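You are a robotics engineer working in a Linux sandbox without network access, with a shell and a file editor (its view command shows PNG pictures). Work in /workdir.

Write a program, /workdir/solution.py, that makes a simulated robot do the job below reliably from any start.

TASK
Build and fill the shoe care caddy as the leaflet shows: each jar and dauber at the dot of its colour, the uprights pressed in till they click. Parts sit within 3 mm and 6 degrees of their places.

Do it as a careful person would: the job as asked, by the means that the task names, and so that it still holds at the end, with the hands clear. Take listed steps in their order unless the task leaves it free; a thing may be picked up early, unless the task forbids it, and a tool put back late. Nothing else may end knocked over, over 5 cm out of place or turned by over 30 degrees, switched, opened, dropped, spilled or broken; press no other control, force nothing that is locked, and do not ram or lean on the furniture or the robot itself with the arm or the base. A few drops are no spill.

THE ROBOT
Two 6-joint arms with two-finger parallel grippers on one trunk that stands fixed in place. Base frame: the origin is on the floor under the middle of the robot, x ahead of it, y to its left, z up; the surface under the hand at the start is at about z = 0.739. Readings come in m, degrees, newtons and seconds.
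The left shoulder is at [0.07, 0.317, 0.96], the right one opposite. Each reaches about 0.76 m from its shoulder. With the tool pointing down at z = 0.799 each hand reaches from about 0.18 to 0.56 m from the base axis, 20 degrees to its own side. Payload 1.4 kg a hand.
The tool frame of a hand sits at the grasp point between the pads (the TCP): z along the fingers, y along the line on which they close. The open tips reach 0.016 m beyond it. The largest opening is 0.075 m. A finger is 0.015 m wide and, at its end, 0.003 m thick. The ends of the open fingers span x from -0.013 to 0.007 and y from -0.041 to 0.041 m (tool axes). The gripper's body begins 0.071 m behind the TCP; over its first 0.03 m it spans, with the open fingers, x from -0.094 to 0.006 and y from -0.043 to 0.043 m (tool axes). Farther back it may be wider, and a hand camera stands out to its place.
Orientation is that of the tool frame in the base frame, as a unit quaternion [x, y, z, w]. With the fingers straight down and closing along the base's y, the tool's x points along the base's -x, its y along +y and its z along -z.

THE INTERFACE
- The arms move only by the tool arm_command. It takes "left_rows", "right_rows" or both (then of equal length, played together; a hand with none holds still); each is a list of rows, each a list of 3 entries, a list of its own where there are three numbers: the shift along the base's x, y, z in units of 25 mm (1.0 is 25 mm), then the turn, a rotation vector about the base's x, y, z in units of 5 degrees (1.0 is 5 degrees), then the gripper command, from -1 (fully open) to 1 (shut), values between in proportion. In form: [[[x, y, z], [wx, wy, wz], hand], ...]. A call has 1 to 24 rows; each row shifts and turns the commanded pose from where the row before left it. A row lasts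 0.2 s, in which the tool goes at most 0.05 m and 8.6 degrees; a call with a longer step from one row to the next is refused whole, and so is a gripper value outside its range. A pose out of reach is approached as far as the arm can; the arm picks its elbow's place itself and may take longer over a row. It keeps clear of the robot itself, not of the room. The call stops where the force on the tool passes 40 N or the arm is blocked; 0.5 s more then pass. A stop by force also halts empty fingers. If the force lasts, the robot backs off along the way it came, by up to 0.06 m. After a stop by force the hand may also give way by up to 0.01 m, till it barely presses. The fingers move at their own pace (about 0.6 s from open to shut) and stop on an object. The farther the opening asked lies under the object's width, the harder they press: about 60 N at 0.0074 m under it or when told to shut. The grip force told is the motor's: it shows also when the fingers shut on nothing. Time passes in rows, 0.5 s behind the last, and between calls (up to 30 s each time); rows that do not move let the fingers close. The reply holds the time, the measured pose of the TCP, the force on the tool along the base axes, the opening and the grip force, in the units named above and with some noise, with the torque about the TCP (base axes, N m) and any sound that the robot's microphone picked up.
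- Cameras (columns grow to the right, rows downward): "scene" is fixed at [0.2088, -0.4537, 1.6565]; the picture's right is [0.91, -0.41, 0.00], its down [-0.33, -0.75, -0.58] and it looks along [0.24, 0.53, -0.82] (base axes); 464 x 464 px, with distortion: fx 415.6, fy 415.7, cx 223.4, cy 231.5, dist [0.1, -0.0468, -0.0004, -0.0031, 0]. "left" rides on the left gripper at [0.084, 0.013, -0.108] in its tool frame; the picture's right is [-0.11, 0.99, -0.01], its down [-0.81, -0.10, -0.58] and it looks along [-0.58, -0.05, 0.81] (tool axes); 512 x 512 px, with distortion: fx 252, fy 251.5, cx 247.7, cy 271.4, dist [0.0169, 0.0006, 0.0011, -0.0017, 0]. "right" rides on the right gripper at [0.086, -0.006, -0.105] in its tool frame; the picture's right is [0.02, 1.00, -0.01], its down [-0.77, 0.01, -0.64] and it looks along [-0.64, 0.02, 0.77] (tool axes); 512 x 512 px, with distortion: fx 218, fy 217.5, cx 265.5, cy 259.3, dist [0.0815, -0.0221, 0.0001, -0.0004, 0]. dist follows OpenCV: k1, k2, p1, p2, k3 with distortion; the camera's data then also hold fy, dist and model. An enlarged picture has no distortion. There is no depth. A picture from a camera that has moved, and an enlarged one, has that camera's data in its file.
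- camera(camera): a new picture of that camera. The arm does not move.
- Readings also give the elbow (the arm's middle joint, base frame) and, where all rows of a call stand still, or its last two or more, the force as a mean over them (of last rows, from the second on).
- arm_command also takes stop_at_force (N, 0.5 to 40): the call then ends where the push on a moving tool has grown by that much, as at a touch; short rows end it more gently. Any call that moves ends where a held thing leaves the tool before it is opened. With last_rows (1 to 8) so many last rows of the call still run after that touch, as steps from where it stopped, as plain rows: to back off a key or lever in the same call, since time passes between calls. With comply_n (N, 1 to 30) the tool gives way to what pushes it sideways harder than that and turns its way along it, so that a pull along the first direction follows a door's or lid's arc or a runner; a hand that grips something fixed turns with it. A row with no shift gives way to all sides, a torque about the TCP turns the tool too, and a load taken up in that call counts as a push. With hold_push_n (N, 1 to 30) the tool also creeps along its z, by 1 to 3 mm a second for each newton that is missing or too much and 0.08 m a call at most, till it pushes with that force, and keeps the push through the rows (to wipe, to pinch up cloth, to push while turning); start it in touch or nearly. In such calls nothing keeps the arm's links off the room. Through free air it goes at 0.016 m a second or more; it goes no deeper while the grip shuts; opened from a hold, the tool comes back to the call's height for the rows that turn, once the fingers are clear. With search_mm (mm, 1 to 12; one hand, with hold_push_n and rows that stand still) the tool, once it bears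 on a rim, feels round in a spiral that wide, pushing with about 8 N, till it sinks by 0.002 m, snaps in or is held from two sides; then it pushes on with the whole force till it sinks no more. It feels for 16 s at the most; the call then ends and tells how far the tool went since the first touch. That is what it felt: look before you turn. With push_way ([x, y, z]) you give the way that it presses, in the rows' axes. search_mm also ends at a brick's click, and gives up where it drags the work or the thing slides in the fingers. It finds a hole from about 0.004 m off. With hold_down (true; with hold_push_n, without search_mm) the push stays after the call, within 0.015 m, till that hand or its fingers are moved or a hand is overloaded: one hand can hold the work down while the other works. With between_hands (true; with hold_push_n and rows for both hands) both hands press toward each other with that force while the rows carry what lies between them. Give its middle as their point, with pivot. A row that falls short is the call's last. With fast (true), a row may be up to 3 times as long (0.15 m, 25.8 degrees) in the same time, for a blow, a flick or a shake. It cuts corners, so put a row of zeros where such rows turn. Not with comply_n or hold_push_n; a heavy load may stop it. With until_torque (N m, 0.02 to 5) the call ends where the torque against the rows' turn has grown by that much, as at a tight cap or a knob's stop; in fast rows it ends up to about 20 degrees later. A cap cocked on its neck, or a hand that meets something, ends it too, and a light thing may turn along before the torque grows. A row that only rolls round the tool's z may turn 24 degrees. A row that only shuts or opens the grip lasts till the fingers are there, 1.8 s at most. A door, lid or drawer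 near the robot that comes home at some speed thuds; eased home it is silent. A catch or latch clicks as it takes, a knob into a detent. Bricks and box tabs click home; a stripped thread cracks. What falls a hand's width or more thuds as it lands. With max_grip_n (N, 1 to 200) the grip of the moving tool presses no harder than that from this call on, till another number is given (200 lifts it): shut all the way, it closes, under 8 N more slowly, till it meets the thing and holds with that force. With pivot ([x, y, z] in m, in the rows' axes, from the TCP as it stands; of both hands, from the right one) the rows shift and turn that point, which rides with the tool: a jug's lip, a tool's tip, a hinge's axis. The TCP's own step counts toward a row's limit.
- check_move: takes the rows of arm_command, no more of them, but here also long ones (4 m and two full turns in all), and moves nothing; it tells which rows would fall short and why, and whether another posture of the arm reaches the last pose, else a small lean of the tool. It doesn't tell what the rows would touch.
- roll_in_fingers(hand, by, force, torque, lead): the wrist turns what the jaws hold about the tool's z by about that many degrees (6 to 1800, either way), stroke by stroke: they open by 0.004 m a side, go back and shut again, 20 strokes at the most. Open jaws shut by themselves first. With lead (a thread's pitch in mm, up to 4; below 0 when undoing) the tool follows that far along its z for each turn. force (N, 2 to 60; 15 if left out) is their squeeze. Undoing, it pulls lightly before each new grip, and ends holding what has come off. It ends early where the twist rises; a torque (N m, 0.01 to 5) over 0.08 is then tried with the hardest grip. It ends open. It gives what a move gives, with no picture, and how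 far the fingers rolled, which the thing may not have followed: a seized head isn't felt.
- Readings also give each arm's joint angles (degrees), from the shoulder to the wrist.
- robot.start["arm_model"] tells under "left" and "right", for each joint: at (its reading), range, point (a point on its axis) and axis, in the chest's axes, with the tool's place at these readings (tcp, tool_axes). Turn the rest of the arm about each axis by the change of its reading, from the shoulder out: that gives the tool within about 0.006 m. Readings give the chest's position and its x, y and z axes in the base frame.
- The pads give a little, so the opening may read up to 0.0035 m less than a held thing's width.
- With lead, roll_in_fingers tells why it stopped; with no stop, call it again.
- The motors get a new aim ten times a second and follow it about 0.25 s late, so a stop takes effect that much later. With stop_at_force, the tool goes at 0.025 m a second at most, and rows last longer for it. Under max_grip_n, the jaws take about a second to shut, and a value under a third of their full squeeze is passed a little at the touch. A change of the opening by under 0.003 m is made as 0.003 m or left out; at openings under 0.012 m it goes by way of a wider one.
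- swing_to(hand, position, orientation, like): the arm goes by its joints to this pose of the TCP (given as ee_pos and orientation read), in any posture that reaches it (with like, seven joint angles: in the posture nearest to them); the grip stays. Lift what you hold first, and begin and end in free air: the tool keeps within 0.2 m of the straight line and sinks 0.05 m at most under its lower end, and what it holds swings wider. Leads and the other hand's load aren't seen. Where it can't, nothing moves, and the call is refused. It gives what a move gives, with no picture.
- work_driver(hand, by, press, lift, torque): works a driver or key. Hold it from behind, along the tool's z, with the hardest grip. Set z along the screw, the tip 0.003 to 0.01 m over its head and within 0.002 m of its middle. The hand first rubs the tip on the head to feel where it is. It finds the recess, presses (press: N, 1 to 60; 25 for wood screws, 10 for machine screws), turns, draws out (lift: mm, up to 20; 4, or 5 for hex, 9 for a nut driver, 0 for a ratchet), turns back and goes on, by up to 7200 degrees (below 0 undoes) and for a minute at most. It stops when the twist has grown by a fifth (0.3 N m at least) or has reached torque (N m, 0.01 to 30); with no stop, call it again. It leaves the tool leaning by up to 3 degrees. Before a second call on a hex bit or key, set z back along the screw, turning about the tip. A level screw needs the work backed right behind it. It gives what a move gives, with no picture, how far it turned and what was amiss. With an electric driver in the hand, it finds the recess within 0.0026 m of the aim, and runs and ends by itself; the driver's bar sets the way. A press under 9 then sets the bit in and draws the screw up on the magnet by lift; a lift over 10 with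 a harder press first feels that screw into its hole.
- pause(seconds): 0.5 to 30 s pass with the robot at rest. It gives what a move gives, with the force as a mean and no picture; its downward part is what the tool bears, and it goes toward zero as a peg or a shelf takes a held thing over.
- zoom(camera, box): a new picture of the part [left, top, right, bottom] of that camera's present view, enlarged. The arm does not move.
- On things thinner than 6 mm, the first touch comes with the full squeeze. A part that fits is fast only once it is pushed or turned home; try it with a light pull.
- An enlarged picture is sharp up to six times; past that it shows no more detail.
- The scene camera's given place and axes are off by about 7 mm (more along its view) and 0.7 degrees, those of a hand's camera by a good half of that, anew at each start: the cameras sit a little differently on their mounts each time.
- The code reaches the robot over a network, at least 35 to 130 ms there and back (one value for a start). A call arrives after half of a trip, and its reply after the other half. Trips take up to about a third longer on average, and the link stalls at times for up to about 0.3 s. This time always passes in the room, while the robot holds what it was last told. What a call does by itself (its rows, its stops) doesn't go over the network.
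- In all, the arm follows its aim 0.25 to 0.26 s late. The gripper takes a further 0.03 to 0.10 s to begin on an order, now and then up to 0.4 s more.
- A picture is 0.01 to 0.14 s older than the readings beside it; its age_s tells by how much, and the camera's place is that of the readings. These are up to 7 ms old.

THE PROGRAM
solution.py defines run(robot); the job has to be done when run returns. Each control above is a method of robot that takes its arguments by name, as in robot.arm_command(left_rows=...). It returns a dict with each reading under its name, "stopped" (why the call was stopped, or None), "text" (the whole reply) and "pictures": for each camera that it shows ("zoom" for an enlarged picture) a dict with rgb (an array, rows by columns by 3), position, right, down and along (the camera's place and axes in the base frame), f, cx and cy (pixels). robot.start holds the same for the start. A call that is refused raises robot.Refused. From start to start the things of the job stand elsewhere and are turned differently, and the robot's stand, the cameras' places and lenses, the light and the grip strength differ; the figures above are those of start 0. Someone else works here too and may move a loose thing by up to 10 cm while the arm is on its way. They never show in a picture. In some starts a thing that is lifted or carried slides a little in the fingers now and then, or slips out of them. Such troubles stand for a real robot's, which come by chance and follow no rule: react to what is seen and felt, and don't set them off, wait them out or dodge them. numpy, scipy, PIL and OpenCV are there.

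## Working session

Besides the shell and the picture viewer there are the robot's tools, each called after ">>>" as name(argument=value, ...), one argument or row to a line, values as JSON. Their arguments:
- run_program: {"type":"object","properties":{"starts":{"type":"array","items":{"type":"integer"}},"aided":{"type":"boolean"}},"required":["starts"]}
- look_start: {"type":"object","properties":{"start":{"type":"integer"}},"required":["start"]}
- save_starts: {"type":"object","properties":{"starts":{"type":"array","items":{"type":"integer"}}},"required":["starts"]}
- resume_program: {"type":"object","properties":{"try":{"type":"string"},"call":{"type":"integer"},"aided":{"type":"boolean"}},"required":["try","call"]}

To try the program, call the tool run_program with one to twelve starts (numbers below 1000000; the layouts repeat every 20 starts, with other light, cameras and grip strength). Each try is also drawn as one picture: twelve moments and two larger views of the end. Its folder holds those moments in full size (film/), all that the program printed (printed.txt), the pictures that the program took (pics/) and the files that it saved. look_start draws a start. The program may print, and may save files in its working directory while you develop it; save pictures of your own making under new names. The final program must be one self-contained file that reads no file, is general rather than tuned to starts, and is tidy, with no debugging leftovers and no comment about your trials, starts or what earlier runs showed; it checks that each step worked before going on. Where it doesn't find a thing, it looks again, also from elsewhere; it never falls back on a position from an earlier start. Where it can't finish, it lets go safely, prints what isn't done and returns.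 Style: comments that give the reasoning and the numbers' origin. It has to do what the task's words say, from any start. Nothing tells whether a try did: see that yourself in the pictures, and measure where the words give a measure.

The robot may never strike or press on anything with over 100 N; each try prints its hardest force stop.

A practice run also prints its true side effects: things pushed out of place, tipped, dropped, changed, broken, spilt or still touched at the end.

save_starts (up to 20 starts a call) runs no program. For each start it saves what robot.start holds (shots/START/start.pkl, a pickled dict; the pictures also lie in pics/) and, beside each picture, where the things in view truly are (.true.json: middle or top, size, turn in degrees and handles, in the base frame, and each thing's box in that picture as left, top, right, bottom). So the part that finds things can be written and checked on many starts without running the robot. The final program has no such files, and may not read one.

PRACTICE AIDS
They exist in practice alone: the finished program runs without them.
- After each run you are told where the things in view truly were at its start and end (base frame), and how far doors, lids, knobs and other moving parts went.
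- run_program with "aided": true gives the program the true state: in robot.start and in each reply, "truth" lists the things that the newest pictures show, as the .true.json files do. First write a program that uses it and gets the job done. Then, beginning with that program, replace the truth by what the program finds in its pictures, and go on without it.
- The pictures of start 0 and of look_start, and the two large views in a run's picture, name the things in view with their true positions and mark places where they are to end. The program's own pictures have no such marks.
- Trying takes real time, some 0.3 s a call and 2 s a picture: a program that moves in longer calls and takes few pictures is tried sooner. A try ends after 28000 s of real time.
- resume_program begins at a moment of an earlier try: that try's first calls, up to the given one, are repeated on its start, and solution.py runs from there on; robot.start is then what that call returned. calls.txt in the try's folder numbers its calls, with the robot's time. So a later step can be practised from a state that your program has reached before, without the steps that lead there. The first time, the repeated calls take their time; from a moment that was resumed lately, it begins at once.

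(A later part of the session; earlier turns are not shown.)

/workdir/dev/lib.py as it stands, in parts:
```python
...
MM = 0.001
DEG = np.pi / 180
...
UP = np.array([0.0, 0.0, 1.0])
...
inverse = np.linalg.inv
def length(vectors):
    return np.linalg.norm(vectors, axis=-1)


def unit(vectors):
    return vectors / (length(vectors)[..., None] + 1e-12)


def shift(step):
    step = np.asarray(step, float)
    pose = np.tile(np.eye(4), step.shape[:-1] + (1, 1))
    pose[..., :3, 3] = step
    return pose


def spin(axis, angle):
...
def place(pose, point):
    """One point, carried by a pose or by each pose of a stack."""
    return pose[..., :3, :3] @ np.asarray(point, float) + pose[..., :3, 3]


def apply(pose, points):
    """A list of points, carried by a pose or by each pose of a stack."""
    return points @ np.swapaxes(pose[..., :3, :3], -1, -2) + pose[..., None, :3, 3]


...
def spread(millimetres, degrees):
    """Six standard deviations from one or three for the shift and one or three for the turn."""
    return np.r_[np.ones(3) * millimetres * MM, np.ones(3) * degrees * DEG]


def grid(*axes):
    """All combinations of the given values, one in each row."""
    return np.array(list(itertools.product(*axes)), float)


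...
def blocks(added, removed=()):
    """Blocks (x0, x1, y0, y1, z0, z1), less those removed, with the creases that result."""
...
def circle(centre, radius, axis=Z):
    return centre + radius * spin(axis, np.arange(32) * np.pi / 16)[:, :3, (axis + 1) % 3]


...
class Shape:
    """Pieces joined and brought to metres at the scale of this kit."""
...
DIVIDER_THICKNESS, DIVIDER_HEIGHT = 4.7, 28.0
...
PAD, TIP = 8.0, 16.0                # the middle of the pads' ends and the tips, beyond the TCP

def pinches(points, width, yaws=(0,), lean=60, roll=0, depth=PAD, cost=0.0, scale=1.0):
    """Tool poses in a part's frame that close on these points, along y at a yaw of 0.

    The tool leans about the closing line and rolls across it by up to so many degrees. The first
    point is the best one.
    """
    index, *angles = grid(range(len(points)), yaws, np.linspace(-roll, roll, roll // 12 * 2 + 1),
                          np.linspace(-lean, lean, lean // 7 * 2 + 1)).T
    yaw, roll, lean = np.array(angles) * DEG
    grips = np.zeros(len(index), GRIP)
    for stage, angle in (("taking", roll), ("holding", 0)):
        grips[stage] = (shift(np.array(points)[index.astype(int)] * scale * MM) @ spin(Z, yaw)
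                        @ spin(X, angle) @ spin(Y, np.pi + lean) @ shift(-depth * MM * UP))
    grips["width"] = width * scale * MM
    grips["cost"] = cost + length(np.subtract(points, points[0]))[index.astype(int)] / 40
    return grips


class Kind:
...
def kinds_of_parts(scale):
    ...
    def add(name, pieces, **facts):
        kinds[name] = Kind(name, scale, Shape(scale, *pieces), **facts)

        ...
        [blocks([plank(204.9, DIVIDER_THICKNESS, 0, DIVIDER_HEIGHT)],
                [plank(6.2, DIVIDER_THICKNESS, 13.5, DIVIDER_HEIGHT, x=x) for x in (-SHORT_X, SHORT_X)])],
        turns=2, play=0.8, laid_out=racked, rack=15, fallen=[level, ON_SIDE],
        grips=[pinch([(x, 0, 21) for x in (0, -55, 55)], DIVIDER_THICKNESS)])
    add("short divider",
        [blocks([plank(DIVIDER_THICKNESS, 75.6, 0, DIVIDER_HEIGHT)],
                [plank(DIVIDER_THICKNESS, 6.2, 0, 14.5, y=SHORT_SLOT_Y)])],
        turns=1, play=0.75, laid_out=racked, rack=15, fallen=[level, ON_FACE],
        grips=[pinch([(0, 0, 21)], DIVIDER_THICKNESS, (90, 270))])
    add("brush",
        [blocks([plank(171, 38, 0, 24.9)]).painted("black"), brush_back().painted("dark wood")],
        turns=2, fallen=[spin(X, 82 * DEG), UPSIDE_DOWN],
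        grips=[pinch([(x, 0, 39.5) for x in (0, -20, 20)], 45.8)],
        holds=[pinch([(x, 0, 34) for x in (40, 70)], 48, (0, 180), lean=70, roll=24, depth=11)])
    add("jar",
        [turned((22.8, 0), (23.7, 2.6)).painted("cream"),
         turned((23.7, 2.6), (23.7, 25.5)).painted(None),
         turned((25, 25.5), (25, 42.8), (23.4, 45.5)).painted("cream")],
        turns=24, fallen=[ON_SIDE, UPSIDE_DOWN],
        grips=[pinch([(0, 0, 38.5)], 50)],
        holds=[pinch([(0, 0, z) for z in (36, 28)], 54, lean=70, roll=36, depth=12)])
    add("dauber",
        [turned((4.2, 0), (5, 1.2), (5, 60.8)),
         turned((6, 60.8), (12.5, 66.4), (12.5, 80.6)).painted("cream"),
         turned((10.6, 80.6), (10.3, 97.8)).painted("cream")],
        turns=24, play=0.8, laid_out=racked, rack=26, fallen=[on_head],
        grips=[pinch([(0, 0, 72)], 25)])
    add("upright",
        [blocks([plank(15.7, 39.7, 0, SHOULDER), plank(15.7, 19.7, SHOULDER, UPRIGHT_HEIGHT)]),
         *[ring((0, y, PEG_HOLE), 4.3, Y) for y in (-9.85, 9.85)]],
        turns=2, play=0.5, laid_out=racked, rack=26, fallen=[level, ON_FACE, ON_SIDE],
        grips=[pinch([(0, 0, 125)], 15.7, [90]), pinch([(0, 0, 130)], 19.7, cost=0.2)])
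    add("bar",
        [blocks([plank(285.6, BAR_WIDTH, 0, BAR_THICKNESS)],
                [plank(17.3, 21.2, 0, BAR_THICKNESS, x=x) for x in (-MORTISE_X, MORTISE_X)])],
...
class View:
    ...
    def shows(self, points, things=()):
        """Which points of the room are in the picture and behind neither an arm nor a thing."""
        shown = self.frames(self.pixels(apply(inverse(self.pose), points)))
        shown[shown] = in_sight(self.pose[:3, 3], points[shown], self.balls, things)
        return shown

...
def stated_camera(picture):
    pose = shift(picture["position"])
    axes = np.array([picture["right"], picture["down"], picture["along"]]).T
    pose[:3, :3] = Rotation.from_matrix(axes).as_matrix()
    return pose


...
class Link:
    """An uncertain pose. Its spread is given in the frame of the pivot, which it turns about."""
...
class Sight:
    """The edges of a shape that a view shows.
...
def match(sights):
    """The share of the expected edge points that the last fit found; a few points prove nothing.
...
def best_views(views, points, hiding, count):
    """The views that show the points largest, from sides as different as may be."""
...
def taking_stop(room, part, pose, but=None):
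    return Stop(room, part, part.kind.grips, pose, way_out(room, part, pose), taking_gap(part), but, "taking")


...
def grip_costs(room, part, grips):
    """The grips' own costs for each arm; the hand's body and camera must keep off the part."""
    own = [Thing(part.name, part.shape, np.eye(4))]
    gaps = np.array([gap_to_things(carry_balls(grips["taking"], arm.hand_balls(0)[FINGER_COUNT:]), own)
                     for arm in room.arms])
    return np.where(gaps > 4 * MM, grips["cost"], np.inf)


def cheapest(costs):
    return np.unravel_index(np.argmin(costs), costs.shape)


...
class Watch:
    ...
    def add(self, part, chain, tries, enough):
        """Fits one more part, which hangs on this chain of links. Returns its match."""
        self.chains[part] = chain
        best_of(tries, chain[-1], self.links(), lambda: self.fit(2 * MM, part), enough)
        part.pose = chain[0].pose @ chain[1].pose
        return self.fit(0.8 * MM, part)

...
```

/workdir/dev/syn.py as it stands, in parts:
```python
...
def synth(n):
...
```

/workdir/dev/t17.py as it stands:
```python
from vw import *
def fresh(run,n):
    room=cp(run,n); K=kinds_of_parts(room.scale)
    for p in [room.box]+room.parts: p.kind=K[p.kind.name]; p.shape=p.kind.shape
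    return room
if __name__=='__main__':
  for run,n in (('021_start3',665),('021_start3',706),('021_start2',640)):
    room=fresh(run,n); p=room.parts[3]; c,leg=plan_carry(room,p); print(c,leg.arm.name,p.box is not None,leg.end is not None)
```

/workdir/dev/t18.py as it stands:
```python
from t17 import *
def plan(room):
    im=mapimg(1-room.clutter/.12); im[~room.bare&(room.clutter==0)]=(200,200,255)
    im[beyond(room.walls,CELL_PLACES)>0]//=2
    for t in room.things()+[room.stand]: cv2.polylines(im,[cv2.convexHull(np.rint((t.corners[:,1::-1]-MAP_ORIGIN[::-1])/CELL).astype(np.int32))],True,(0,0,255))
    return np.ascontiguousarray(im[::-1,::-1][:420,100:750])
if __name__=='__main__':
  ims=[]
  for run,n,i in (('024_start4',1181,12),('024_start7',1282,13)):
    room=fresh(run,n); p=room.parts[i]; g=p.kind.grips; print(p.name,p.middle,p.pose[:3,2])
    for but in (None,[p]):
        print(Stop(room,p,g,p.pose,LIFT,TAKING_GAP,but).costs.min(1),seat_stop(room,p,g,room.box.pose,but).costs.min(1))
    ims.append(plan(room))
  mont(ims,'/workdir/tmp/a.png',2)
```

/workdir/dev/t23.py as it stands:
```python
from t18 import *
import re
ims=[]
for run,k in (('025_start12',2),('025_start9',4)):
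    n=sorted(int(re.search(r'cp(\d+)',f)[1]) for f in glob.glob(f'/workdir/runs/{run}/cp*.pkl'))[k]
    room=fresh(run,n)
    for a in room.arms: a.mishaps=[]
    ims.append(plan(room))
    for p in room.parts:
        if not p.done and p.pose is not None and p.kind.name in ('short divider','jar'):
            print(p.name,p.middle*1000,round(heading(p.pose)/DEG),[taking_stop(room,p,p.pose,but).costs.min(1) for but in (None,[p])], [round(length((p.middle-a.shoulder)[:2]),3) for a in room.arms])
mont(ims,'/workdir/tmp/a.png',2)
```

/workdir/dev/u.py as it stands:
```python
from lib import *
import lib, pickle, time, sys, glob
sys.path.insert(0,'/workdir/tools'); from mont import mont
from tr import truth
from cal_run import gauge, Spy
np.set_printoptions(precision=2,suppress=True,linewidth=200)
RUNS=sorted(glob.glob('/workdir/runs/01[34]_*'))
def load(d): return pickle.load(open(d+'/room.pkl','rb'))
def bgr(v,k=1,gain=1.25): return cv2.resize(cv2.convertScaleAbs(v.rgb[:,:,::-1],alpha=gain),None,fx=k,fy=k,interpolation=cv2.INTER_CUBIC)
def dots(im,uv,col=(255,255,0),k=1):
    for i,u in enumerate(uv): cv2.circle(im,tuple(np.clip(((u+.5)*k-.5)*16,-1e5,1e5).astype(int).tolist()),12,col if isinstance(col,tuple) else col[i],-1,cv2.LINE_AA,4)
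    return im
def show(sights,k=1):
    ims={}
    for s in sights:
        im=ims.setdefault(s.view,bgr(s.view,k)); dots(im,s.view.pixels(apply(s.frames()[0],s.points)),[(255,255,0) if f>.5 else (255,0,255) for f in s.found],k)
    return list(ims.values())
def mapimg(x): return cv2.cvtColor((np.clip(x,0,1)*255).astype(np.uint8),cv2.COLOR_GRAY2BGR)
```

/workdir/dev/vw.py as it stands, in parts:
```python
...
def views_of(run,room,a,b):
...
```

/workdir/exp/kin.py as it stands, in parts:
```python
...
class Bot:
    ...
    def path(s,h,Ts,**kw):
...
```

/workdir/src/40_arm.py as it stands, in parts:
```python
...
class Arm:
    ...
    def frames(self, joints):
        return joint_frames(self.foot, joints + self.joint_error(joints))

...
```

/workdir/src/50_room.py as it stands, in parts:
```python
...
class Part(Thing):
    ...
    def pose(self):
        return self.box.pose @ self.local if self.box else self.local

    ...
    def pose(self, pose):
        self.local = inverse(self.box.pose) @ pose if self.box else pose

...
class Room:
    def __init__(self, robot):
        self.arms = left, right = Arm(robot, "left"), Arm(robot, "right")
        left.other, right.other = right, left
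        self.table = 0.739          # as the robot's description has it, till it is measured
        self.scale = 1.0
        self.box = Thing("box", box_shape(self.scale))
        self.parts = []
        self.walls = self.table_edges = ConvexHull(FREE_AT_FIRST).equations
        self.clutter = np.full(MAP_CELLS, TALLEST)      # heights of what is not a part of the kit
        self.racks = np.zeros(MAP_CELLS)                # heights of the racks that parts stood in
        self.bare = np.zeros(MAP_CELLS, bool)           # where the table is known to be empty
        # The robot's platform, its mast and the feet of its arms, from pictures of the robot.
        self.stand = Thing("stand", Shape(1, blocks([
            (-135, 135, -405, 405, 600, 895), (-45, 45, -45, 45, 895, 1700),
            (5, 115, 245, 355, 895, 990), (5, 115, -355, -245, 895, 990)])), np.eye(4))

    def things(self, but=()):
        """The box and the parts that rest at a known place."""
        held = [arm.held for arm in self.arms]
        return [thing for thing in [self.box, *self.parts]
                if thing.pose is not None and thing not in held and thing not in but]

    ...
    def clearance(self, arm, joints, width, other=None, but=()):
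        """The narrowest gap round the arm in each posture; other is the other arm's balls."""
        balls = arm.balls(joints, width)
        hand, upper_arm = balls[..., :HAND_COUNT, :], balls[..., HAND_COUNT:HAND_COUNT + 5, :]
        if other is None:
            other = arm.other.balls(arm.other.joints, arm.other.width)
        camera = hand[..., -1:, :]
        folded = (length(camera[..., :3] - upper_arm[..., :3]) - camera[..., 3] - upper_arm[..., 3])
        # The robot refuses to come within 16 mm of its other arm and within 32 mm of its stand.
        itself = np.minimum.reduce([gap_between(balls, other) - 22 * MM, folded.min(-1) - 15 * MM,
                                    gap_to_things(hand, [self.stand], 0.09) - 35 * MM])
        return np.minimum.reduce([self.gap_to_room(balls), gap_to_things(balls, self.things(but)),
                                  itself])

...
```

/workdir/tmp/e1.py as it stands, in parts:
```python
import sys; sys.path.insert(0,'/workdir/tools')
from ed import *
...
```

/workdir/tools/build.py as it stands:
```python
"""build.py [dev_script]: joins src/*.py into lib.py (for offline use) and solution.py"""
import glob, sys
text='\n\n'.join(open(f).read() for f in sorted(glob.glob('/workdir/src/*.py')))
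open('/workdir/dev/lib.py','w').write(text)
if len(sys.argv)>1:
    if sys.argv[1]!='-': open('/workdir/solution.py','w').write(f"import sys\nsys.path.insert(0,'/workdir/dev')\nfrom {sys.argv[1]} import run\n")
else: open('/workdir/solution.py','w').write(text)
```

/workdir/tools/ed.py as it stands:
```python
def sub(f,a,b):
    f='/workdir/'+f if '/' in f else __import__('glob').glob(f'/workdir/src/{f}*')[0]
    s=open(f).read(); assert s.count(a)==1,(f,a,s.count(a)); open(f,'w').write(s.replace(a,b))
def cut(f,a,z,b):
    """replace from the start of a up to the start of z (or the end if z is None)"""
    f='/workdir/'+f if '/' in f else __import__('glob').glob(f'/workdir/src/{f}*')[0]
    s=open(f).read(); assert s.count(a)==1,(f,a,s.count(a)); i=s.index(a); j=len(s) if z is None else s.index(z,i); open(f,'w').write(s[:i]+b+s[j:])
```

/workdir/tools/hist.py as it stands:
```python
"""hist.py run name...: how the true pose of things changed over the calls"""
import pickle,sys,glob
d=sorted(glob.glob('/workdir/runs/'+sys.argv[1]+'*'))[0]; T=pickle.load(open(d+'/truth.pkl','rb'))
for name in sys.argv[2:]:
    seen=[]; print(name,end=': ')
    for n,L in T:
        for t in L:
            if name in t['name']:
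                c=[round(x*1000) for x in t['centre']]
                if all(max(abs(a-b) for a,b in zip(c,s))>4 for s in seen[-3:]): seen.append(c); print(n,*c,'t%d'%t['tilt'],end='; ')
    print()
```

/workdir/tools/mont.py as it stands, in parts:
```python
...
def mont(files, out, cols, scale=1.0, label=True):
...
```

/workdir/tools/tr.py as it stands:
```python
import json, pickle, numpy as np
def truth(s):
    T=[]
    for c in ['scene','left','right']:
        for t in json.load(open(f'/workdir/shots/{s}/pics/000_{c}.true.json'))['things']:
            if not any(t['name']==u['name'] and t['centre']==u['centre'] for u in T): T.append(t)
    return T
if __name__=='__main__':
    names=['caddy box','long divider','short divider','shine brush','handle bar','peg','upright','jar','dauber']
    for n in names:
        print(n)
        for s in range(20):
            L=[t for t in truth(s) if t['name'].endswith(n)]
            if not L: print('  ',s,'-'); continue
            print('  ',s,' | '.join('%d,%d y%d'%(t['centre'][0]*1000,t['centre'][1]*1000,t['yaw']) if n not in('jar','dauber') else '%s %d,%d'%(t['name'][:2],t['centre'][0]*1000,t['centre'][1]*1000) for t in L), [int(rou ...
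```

View /workdir/tmp/a.png

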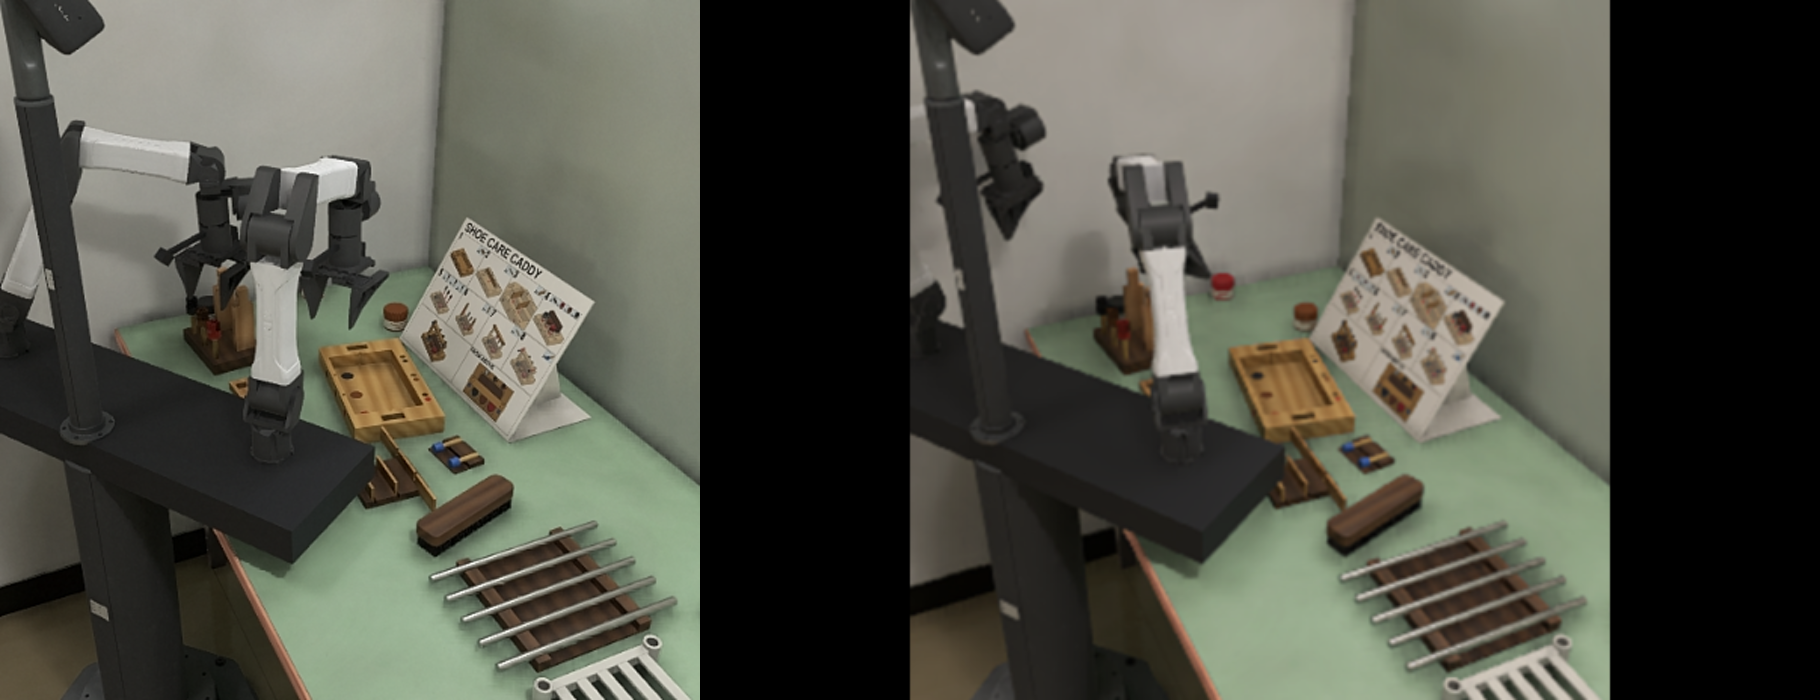

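```bash
cd /workdir && cat > dev/t24.py <<'E'
from u import *
import json
ims=[]
for n in (12,0,17,5):
    j=json.load(open(f'/workdir/shots/{n}/pics/000_scene.json')); a=cv2.imread(f'/workdir/shots/{n}/pics/000_scene.png')
    C=stated_camera(j); k=3; im=cv2.resize(cv2.convertScaleAbs(a,alpha=2.2),None,fx=k,fy=k,interpolation=cv2.INTER_CUBIC)
    P=grid((-135,135),(-405,405),(835,895))*MM
    L=apply(inverse(C),P); uv=cv2.projectPoints(L,np.zeros(3),np.zeros(3),np.array([[j['f'],0,j['cx']],[0,j['fy'],j['cy']],[0,0,1]]),np.array(j['dist'],float))[0][:,0]
    for u,l in zip(uv,L):
        if l[2]>0 and abs(u).max()<2000: cv2.circle(im,tuple(((u+.5)*k).astype(int).tolist()),4,(0,0,255),-1)
    print(n,j['position']); ims.append(cv2.resize(im,(800,800),interpolation=cv2.INTER_AREA))
cv2.imwrite('/workdir/tmp/a.png',np.vstack([np.hstack(ims[:2]),np.hstack(ims[2:])]))
E
cd dev && python t24.py
```

```text
12 [-0.9223, -1.033, 1.7803]
0 [0.2088, -0.4537, 1.6565]
17 [0.5155, -0.6308, 1.4343]
5 [0.3515, -0.6643, 1.5377]
```

View /workdir/tmp/a.png

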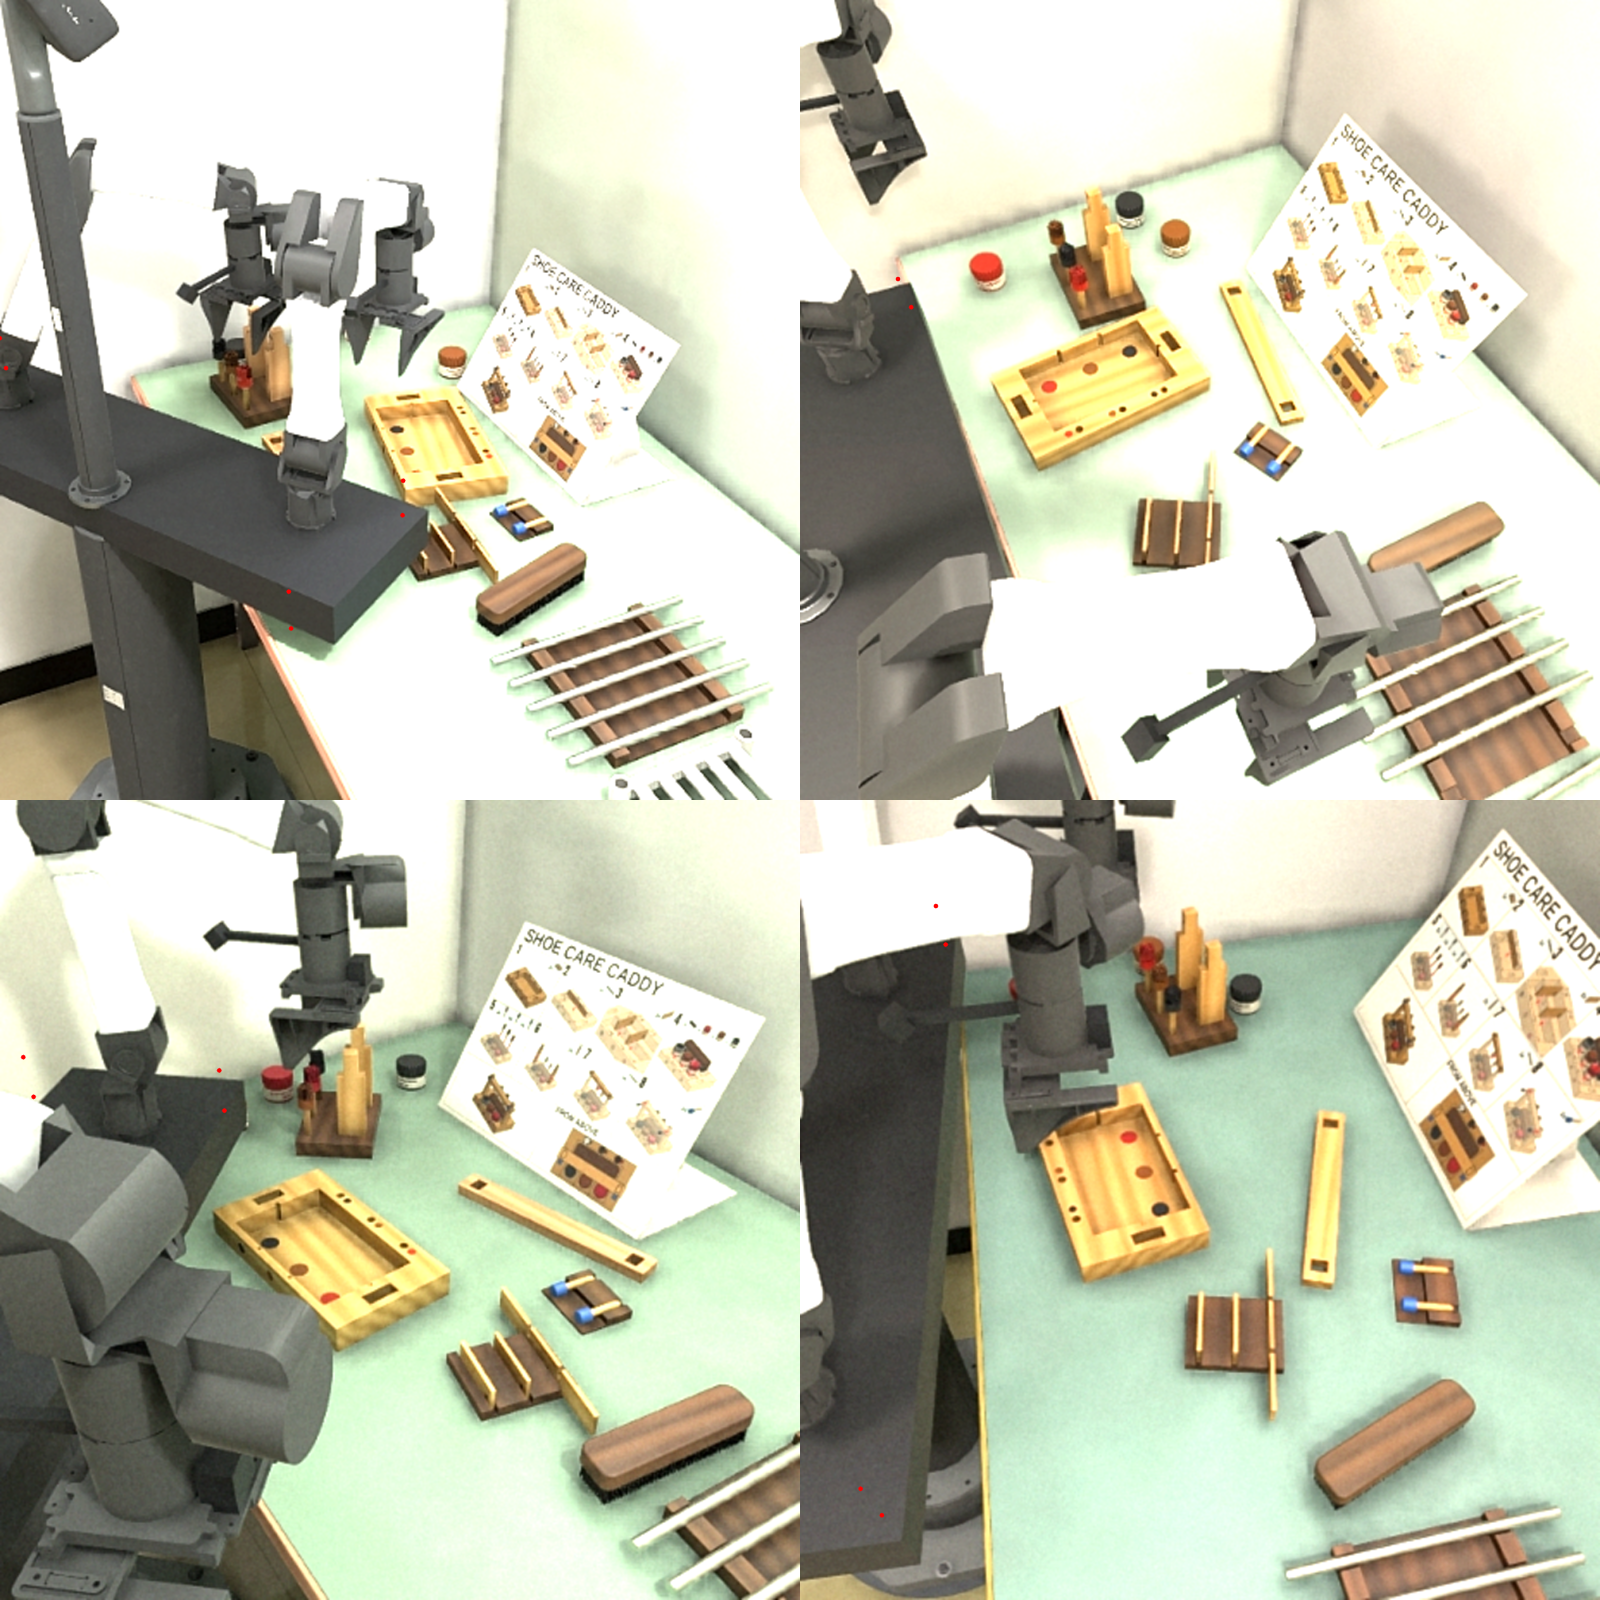

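```bash
cd /workdir && cat > dev/t25.py <<'E'
from u import *
import json
obs=[(12,1,-1,1,428,511),(12,0,-1,1,334,607),(12,0,-1,0,334,643),(12,1,-1,0,427,545),(0,1,1,1,112,283),(17,1,1,1,243,281),(17,1,1,0,247,320),(17,0,1,1,72,268),(5,1,-1,1,101,738),(5,1,-1,0,121,763)]
def res(v):
    out=[]
    for n,a,b,c,u,w in obs:
        j=json.load(open(f'/workdir/shots/{n}/pics/000_scene.json')); C=stated_camera(j)
        L=apply(inverse(C),np.array([[v[a],b*v[2],v[3+c]]]))
        uv=cv2.projectPoints(L,np.zeros(3),np.zeros(3),np.array([[j['f'],0,j['cx']],[0,j['fy'],j['cy']],[0,0,1]]),np.array(j['dist'],float))[0][0,0]
        out+=list((uv+.5)*800/464-(u,w))
    return np.array(out)
r=least_squares(res,[-.13,.13,.45,.82,.88]); print(r.x*1000,r.fun)
E
cd dev && python t25.py
```

```text
[-91.02 155.86 435.78 792.17 856.9 ] [ 0.92 -9.01 -2.88 -3.74 -1.41 -1.65  1.14 -7.22  4.22 -3.5   1.04  5.45  1.7   7.65 -1.35  6.59 -4.34  4.7  -4.57  3.89]
```

```bash
cd /workdir && cat dev/vw.py; cat > dev/t26.py <<'E'
from t17 import *
room=fresh('025_start12',197)
V=views_of('025_start12',room,0,660)
print(len(V))
c=np.array([[.15,-.44,.87],[.15,-.44,.81],[.15,-.38,.87]])
S=[v for v in V if v.shows(c).all() and v.focal<800]
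print(len(S)); S=best_views(S,c,[],6)
shape=Shape(1,blocks([(-90,150,-440,440,815,875)]))
link=Link(np.eye(4),spread(20,.001))
for tol in (20,8,3):
    sights=[Sight(v,shape,Link(v.pose,CAMERA_SPREAD),[link]) for v in S]
    fit(sights,tol*MM); print(link.change[:3]*1000,match(sights))
mont(show(sights),'/workdir/tmp/a.png',3)
E
cd dev && python t26.py
```

```text
"""views_of(run, room, a, b): the views of calls a..b, rebuilt from pics and moves"""
from mv import *
import json
def views_of(run,room,a,b):
    d='/workdir/runs/'+run; calls=[l.split() for l in open(d+'/calls.txt')]
    zs=[int(c[0]) for c in calls if c[0].isdigit() and c[-1]=='zoom']
    fs=sorted(glob.glob(d+'/pics/*_zoom.png'),key=lambda f:int(f.split('/')[-1].split('_')[0]))
    M=pickle.load(open(d+'/moves.pkl','rb')); out=[]
    for n,f in zip(zs,fs):
        if not a<=n<=b: continue
        p=json.load(open(f[:-3]+'json')); p['rgb']=cv2.imread(f)[:,:,::-1].copy()
        for arm in room.arms:
            m=[m for m in M if m[0]<=n and m[1]==arm.name][-1]; arm.joints=m[5]; arm.width=m[8]; arm.stated_tool=arm.stated(m[4]); arm.aim=arm.stated(m[3])
        arm=min(room.arms,key=lambda arm:length((arm.stated_tool@arm.stated_mount)[:3,3]-p['position']))
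        v=View(p,arm); v.call=n; out.append(v)
    import collections
    C=collections.Counter((v.focal,*v.centre) for v in out)
    for v in out: v.wide=C[(v.focal,*v.centre)]>2 and v.focal>300
    return out
def truth_at(run,n):
    T=pickle.load(open('/workdir/runs/'+run+'/truth.pkl','rb')); out={}
    for k,L in T:
        if k>n: break
        for t in L: out[t['name'],tuple(np.round(np.array(t['centre'])/.01))]=t
    return list(out.values())
def first_cp(run): return min(int(f.split('cp')[-1][:-4]) for f in glob.glob(f'/workdir/runs/{run}/cp*.pkl'))
def tpose(t): return shift(t['centre'])@spin(Z,t['yaw']*DEG)
def gauge_of(run):
    n=first_cp(run); room=cp(run,n); T=pickle.load(open('/workdir/runs/'+run+'/truth.pkl','rb'))
    b=[t for k,L in T if k<=n for t in L if t['name']=='caddy box'][-1]
    return room.box.pose@shift(room.box.shape.middle)@inverse(tpose(b))
338
32
[  8.31   7.18 -13.33] 0.8476480607270123
[  8.22   7.17 -13.16] 0.8396886975112966
[  8.23   7.18 -13.17] 0.8399023368704759
```

View /workdir/tmp/a.png

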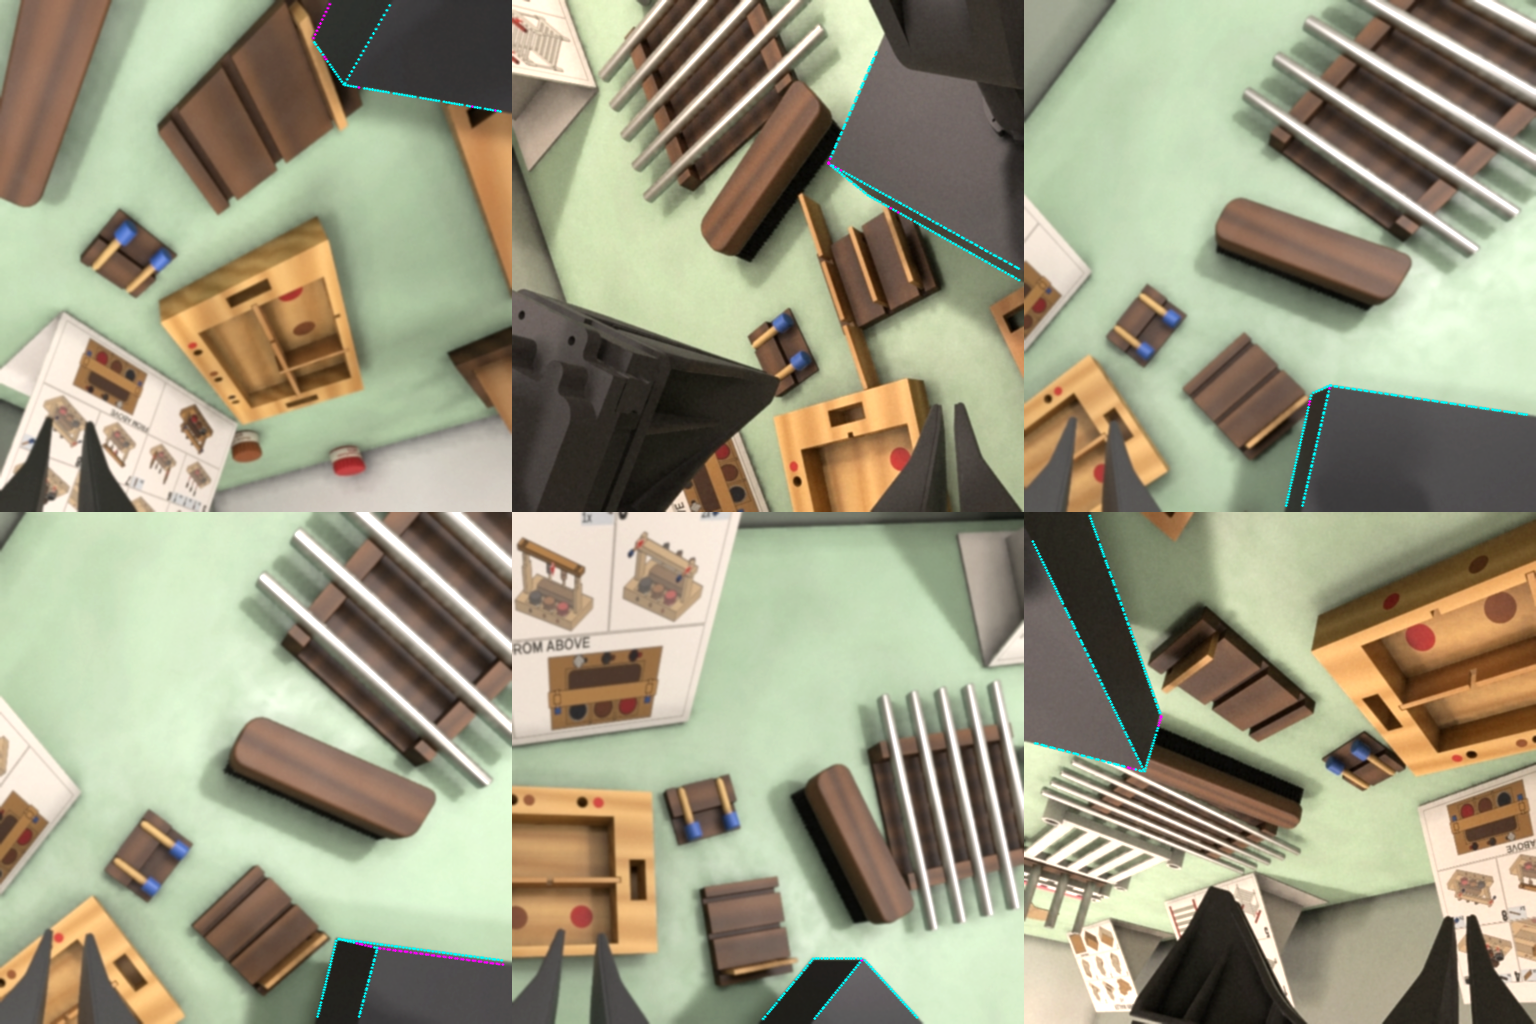

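```bash
cd /workdir && cat > tmp/e2.py <<'E'
import sys; sys.path.insert(0,'/workdir/tools')
from ed import *
cut('50','''            (-135, 135, -405, 405, 600, 895)''','''
    def things''','''            (-90, 158, -433, 433, 800, 862), (-90, 90, -90, 90, 600, 800), (-75, 30, -45, 45, 862, 1700),
            (5, 125, 235, 365, 862, 990), (5, 125, -365, -235, 862, 990)])), np.eye(4))
''')
sub('50',"# The robot's platform, its mast and","# The robot's platform, its column, its mast and")
sub('50','within 32 mm of its stand','within 10 mm of its stand')
sub('50','0.09) - 35 * MM])','0.09) - 14 * MM])')
sub('25','''def pinches(points, width, yaws=(0,), lean=60, roll=0, depth=PAD, cost=0.0, scale=1.0):''','''def pinches(points, width, yaws=(0,), lean=60, roll=0, depth=PAD, past=0.0, cost=0.0, scale=1.0):''')
sub('25','''    point is the best one.
''','''    point is the best one. A round thing squirts out of the tips of leaning fingers, so these reach
    past its middle, by so many mm when they lie level.
''')
sub('25','''                        @ spin(X, angle) @ spin(Y, np.pi + lean) @ shift(-depth * MM * UP))''','''                        @ shift(np.outer(np.sin(lean), (-past * MM, 0, 0)))
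                        @ spin(X, angle) @ spin(Y, np.pi + lean) @ shift(-depth * MM * UP))''')
sub('25','''grips=[pinch([(0, 0, 21)], DIVIDER_THICKNESS, (90, 270))])''','''grips=[pinch([(0, y, 21) for y in (0, -18, 18)], DIVIDER_THICKNESS, (90, 270))])''')
cut('25','''        grips=[pinch([(0, 0, 38.5)], 50)],''','''    add("dauber"''','''        grips=[pinch([(0, 0, 38.5)], 50, past=5), pinch([(0, 0, 35)], 50, lean=77, past=5, cost=1.5)])
''')
sub('25','''grips=[pinch([(0, 0, 72)], 25)])''','''grips=[pinch([(0, 0, 72)], 25, past=3)])''')
E
python tmp/e2.py && python tools/build.py - && cat > dev/t27.py <<'E'
from syn import *
for n in range(20):
    room=synth(n); out=[]
    for p in room.parts:
        if p.pose is None: out.append('?'+p.name); continue
        c=(taking_stop(room,p,p.pose,[p]).costs+grip_costs(room,p,p.kind.grips))
        if c.min()>2:
            i=cheapest(c); g=p.kind.grips[i[1]]['taking']
            out.append('%s %.1f lean%d r%d'%(p.name,c.min(),np.arccos(-g[2,2])/DEG,1000*min(length((p.middle-a.shoulder)[:2]) for a in room.arms)))
    print(n,round(room.table,3),'; '.join(out))
E
cd dev && python t27.py; python t23.py
```

```text
0 0.739 bar inf lean59 r593
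1 0.741 bar 5.5 lean14 r566
2 0.731 brush inf lean59 r646; brown jar 8.7 lean56 r709; bar 4.0 lean29 r591
3 0.737 red jar inf lean59 r741; bar 4.9 lean52 r661
4 0.735 bar inf lean59 r662
5 0.738 bar 4.1 lean45 r613; peg inf lean126 r652
6 0.734 bar inf lean59 r620
7 0.739 bar 3.6 lean37 r582
8 0.733 bar 5.5 lean14 r575
9 0.734 black jar 2.4 lean52 r680; bar 4.6 lean45 r632
10 0.736 bar 2.3 lean29 r573
11 0.737 bar inf lean59 r645
12 0.736 brown jar 2.7 lean59 r677; red jar inf lean59 r726
13 0.733 bar inf lean59 r668
14 0.735 bar inf lean59 r637
15 0.731 bar 3.0 lean22 r559
16 0.734 red jar 2.5 lean59 r714; bar inf lean59 r647
17 0.735 ?brown jar; bar 2.5 lean15 r529
18 0.73 
19 0.741 bar 5.1 lean14 r545
short divider [ 180.11 -401.65  755.78] 143 [array([ inf, 0.32]), array([inf, 0.7])] [np.float64(0.712), np.float64(0.157)]
black jar [520.81 204.11 759.3 ] 0 [array([0.25, 1.58]), array([inf, inf])] [np.float64(0.471), np.float64(0.683)]
brown jar [ 714.81 -170.07  759.29] 0 [array([ inf, 1.39]), array([ inf, 1.82])] [np.float64(0.806), np.float64(0.668)]
red jar [740.91  66.98 759.33] 0 [array([2.68,  inf]), array([inf, inf])] [np.float64(0.72), np.float64(0.774)]
black jar [719.91 195.1  759.28] 0 [array([1.42,  inf]), array([1.78,  inf])] [np.float64(0.668), np.float64(0.825)]
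brown jar [532.67 352.26 759.35] 0 [array([0.23,  inf]), array([1.59,  inf])] [np.float64(0.476), np.float64(0.806)]
red jar [356.7  306.81 759.47] 0 [array([0.13, 1.59]), array([0.26, 1.78])] [np.float64(0.297), np.float64(0.675)]
```

```bash
cd /workdir && N=1500 tools/L 025_start9; tools/L 025_start9 519 720 | grep -v "^CLOSE" | head -30; python tools/hist.py 025_start9 'black cream jar' | head -20; ls runs | tail -30 | tr '\n' ' '
```

```text
025_start9 ...............{BOX 268 20.3 [10.5 10.5]} ..|519ja L6.3 {jaws closed to 0 mm, which is not the black jar.} ....|581ja Linf (LAST LOOK 0.35 [-4.5 9.1 -0.6 0.2 0.1 0.2]) {black jar is not where it was.} ...|634ja Linf {jaws closed to 0 mm, which is not the black jar.} ...|702ja Linf {noway black jar to its place.} (bo0) (bo0) (bo42) (bo12) {box is not to be found.} (bo0) ...|826ja Linf {noway black jar to its place.} (bo0) ...|887ja Linf {noway black jar to its place.} (bo0) (bo0) (bo36) (bo17) {box is not to be found.} {Not done: black jar, brown jar, red jar, black dauber, brown dau}
lo0.3 br0.6 sh0.9 sh0.7
CHECKPOINT 519 black jar cpu 133
PLAN 6.3 left False
LAST LOOK 0.94 [ 0.4 2.7 -2.2 0.1 0.2 0.1]
GRASP 0.0 55.1
Trouble: the jaws closed to 0 mm, which is not the black jar.
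CHECKPOINT 581 black jar cpu 160
PLAN inf left False
LAST LOOK 0.35 [-4.5 9.1 -0.6 0.2 0.1 0.2]
Trouble: the black jar is not where it was.
CHECKPOINT 634 black jar cpu 181
PLAN inf left False
LAST LOOK 0.93 [-0.3 -1.3 -0.3 -0. 0. -0. ]
GRASP 0.0 55.1
Trouble: the jaws closed to 0 mm, which is not the black jar.
CHECKPOINT 702 black jar cpu 201
PLAN inf left False
Trouble: there is no way to bring the black jar to its place.
Trouble: the box is not to be found.
black cream jar: 1 732 191 757 t0; 530 756 174 757 t0; 642 795 177 757 t0; 
014_start17 014_start18 014_start19 014_start2 014_start3 014_start9 015_start13 016_start13 017_start13 018_start13 019_start13 020_start0 020_start1 021_start1 021_start2 021_start3 021_start4 022_start3 023_start0 024_start4 024_start5 024_start6 024_start7 025_start10 025_start11 025_start12 025_start13 025_start8 025_start9 026_start9 
```

```bash
cd /workdir && cat dev/mv.py | head -20; cat > dev/t28.py <<'E'
from t17 import *
run='025_start9'; room=fresh(run,519); a=room.arms[0]; p=room.parts[4]
M=pickle.load(open('/workdir/runs/'+run+'/moves.pkl','rb'))
print(p.middle*1000, room.scale)
J=p.pose@shift(np.array([.4,2.7,-2.2])*MM)
for m in M:
    if 520<=m[0]<=532 and m[1]=='left':
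        T=a.frames(m[5])[-1]; pad=place(T,8*MM*UP); d=unit((p.middle-a.shoulder)*(1,1,0))
        r=pad-J[:3,3]; print(m[0],m[5]/DEG,'fwd %.1f side %.1f z %.1f'%(r@d*1000,np.cross(d,r)[2]*1000,r[2]*1000),'lean %.0f'%(np.arccos(-T[2,2])/DEG),m[8],(m[3]-m[4])/DEG, 'cam z %.0f'%(((T@a.mount)[2,3]-room.table)*1000))
E
cd dev && python t28.py; cd ..; N=700 tools/L 021_start3; N=700 tools/L 022_start3;  N=700 tools/L 021_start2
```

```text
"""mv.py run [a b]: moves of these calls, or those where the lead first grew large"""
from u import *
import gzip
def cp(run,n):
    f=max((f for f in glob.glob(f'/workdir/runs/{run}/cp*.pkl') if int(f.split('cp')[-1][:-4])<=n),key=lambda f:int(f.split('cp')[-1][:-4]),default=None) or min(glob.glob(f'/workdir/runs/{run}/cp*.pkl'),key=len)
    return pickle.load(gzip.open(f))
if __name__=='__main__':
  for d in sorted(glob.glob('/workdir/runs/'+sys.argv[1]+'*')):
    run=d[14:]; M=pickle.load(open(d+'/moves.pkl','rb')); J={}; last=-99; room=cp(run,9999); print(run)
    for m in M:
        J[m[1]]=m[5]; lead=(m[3]-m[4])/DEG; big=abs(lead[:3]).max()>3.5
        if (int(sys.argv[2])<=m[0]<=int(sys.argv[3])) if len(sys.argv)>2 else big and m[0]-last>25:
            a=room.arms[m[1]=='right']; A=a.balls(m[5],m[8]); B=a.other.balls(J.get(a.other.name,a.other.joints),.01)
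            D=length(A[:,None,:3]-B[:,:3])-A[:,None,3]-B[:,3]; i=np.array(cheapest(D))-HAND_COUNT; S=room.stand.distance(A[:,:3])-A[:,3]; S[HAND_COUNT:HAND_COUNT+3]=9
            print(m[0],m[1][0],m[2],'q',*(m[5]/DEG).astype(int),'lead',*lead.round().astype(int),'F%.0f'%length(np.array(m[6])),m[7] or '','arms %d'%(D.min()*1000),*i,'stand %d'%(S.min()*1000),S.argmin()-HAND_COUNT,'tcp',*(a.frames(m[5])[-1][:3,3]*1000).astype(int))
        if big: last=m[0]
[719.91 195.1  759.28] 1.0195828893623133
521 [ -5.4  62.6 -35.9  19.3 -18.5  38.2] fwd -30.9 side 11.6 z 75.3 lean 43 0.0694 [-0.07  0.16 -0.09 -0.02 -0.11 -0.06] cam z 103
523 [ -6.2  70.6 -46.6  21.7 -18.3  37.8] fwd -12.9 side 4.1 z 53.2 lean 43 0.0694 [ 0.05  0.31 -0.45  0.44  0.13 -0.14] cam z 80
524 [ -6.2  72.9 -49.7  22.5 -18.3  37.8] fwd -9.0 side 4.3 z 46.5 lean 43 0.0694 [-0.09  0.74 -1.67  1.43  0.57 -0.46] cam z 73
525 [ -6.6  78.3 -59.7  27.6 -17.4  37. ] fwd -2.2 side 2.3 z 40.7 lean 43 0.0694 [-0.07  0.27 -0.2   0.05  0.15 -0.37] cam z 69
526 [ -6.7  78.3 -59.5  26.9 -17.4  37.1] fwd -0.4 side 1.3 z 41.0 lean 43 0.0694 [-0.01 -0.52  1.6  -0.86 -0.27 -0.21] cam z 69
527 [ -6.6  77.7 -56.3  25.2 -17.7  37.1] fwd -5.7 side 1.3 z 30.4 lean 42 0.0694 [ 0.   -0.58  0.05  0.15 -0.43  0.01] cam z 60
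528 [ -6.6  77.2 -57.4  26.  -17.8  37.3] fwd -2.3 side 1.2 z 41.6 lean 43 0.0694 [-0.03 -0.18 -0.32  0.14 -0.36 -0.06] cam z 69
529 [ -6.6  77.5 -58.3  26.2 -17.8  37.3] fwd -0.2 side 1.3 z 43.7 lean 43 0.0694 [-0.04 -0.2   0.54 -0.18 -0.29 -0.08] cam z 71
530 [ -6.6  77.4 -57.4  25.5 -18.   37.3] fwd -1.1 side 0.7 z 40.5 lean 43 0.0 [ 0.01  0.07 -0.85  0.79 -0.2  -0.13] cam z 67
531 [ -6.6  77.6 -58.5  26.4 -18.   37.3] fwd -0.5 side 0.7 z 43.6 lean 43 0.013 [-0.04 -0.52  1.07 -0.56  0.   -0.28] cam z 70
532 [ -5.4  63.7 -36.8  19.7 -18.8  38.1] fwd -31.1 side 10.6 z 68.6 lean 43 0.013 [ 0.1  -0.77  0.06  0.05 -0.26  0.11] cam z 97
021_start3 ...............{BOX 340 7.325261259216228 [4.6 4.9 5.5.5.1]} |405br R3.8 (LAST LOOK 0.09 [-0.7 -2.9 -0.2 -0.1 0.0.2]) {brush is not where it was.} (br26) .|446br R4.0 (SEATED 0.81 [ 4.7 -2.1.7 0.6 0.1 0.5] True) {brush does not sit in its place.} .|665br Linf {noway brush to its place.} |706br Linf {noway brush to its place.} |753br Linf {noway brush to its place.} .|803br Linf {noway brush to its place.} ..|861br Linf {noway brush to its place.} |909br Linf {noway brush to its place.} {Not done: brush, black jar, brown jar, red jar, black dauber, br}
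lo0.7 br5.1 sh0.8 sh0.8
021_start2 ..........(lodi48) (lodi36) (lodi62) ....(lodi50) (lodi64) (lodi35) {BOX 669 16.428609663614992 [7.7 7.7 7.8 7.8 7.8]} .|242di {long divider is not to be seen.} .|496br Linf .|521br R3.3 (SEATED 0.81 [ 1.3 0.9 1.9 1.-0.1 0.1] True) {brush does not sit in its place.} |640br Linf {noway brush to its place.} |672br L5.0 {brush hangs up 3 mm short of its seat.} |933br L2.8 (SEATED 0.81 [-0.7 -0.3 1.6 1.1 -0.1 -0.3] True) |1102ja L9.2via {Trouble: there is no clear way for the left arm.} |1130ja L9.2via .|1323da L0.9 (SEATED 0.8 [ 0.3 0.4 2.1 0.6 -0.1 0.] True) |1531up L1.2 (SEATED 0.9 [-1.-1.9 1.3 -0.7 0.4 0.3] True) |1625up L1.1 (SEATED 0.92 [-0.1 -0.4 1.9 -0.2 0.2 0.2] True) |1745ba R6.2 .|188
lo0.5 br1.0 ba0.7 sh0.5 up0.3 pe1.3 sh0.9 up0.5 pe2.1 ja1.7 da0.8 ja1.4 da0.3 ja1.0 da1.3Traceback (most recent call last):
  File "/workdir/tools/L", line 5, in <module>
    L=open(d+'/log.txt').read().splitlines(); n=0; out=[]
      ~~~~^^^^^^^^^^^^^^
FileNotFoundError: [Errno 2] No such file or directory: '/workdir/runs/022_start3/log.txt'
```

```bash
cd /workdir && cat tools/P; ls runs/025_start9 | grep -E "r05[0-3]|r06[34]"; tools/P 025_start9 1 3 r522 r637
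```

```text
#!/usr/bin/env python3
"""P run scale cols n...: montage of the pictures (or wN / rN overlays, or fN film frames) of these calls"""
import sys,glob,cv2
sys.path.insert(0,'/workdir/tools'); from mont import mont
d=glob.glob('/workdir/runs/'+sys.argv[1])[0]; calls=[l.split() for l in open(d+'/calls.txt')]
pics=[int(c[0]) for c in calls if c[0].isdigit() and c[-1] in('zoom','camera')]
ims=[]
for a in sys.argv[4:]:
    if a[0] in 'wr': f=min(glob.glob(d+'/%s[0-9]*.jpg'%a[0]),key=lambda f:abs(int(f[-8:-4])-int(a[1:])))
    elif a[0]=='f': f=sorted(glob.glob(d+'/film/*'))[int(a[1:])]
    else: f=min(glob.glob(d+'/pics/*.png'),key=lambda f:abs(int(f.split('/')[-1].split('_')[0])-int(a)))
    ims.append(cv2.putText(cv2.imread(f),f.split('/')[-1][:5],(4,24),0,.8,(0,255,255),2))
mont(ims,'/workdir/tmp/a.png',int(sys.argv[3]),float(sys.argv[2]))
r0522.jpg
r0634.jpg
r0637.jpg
```

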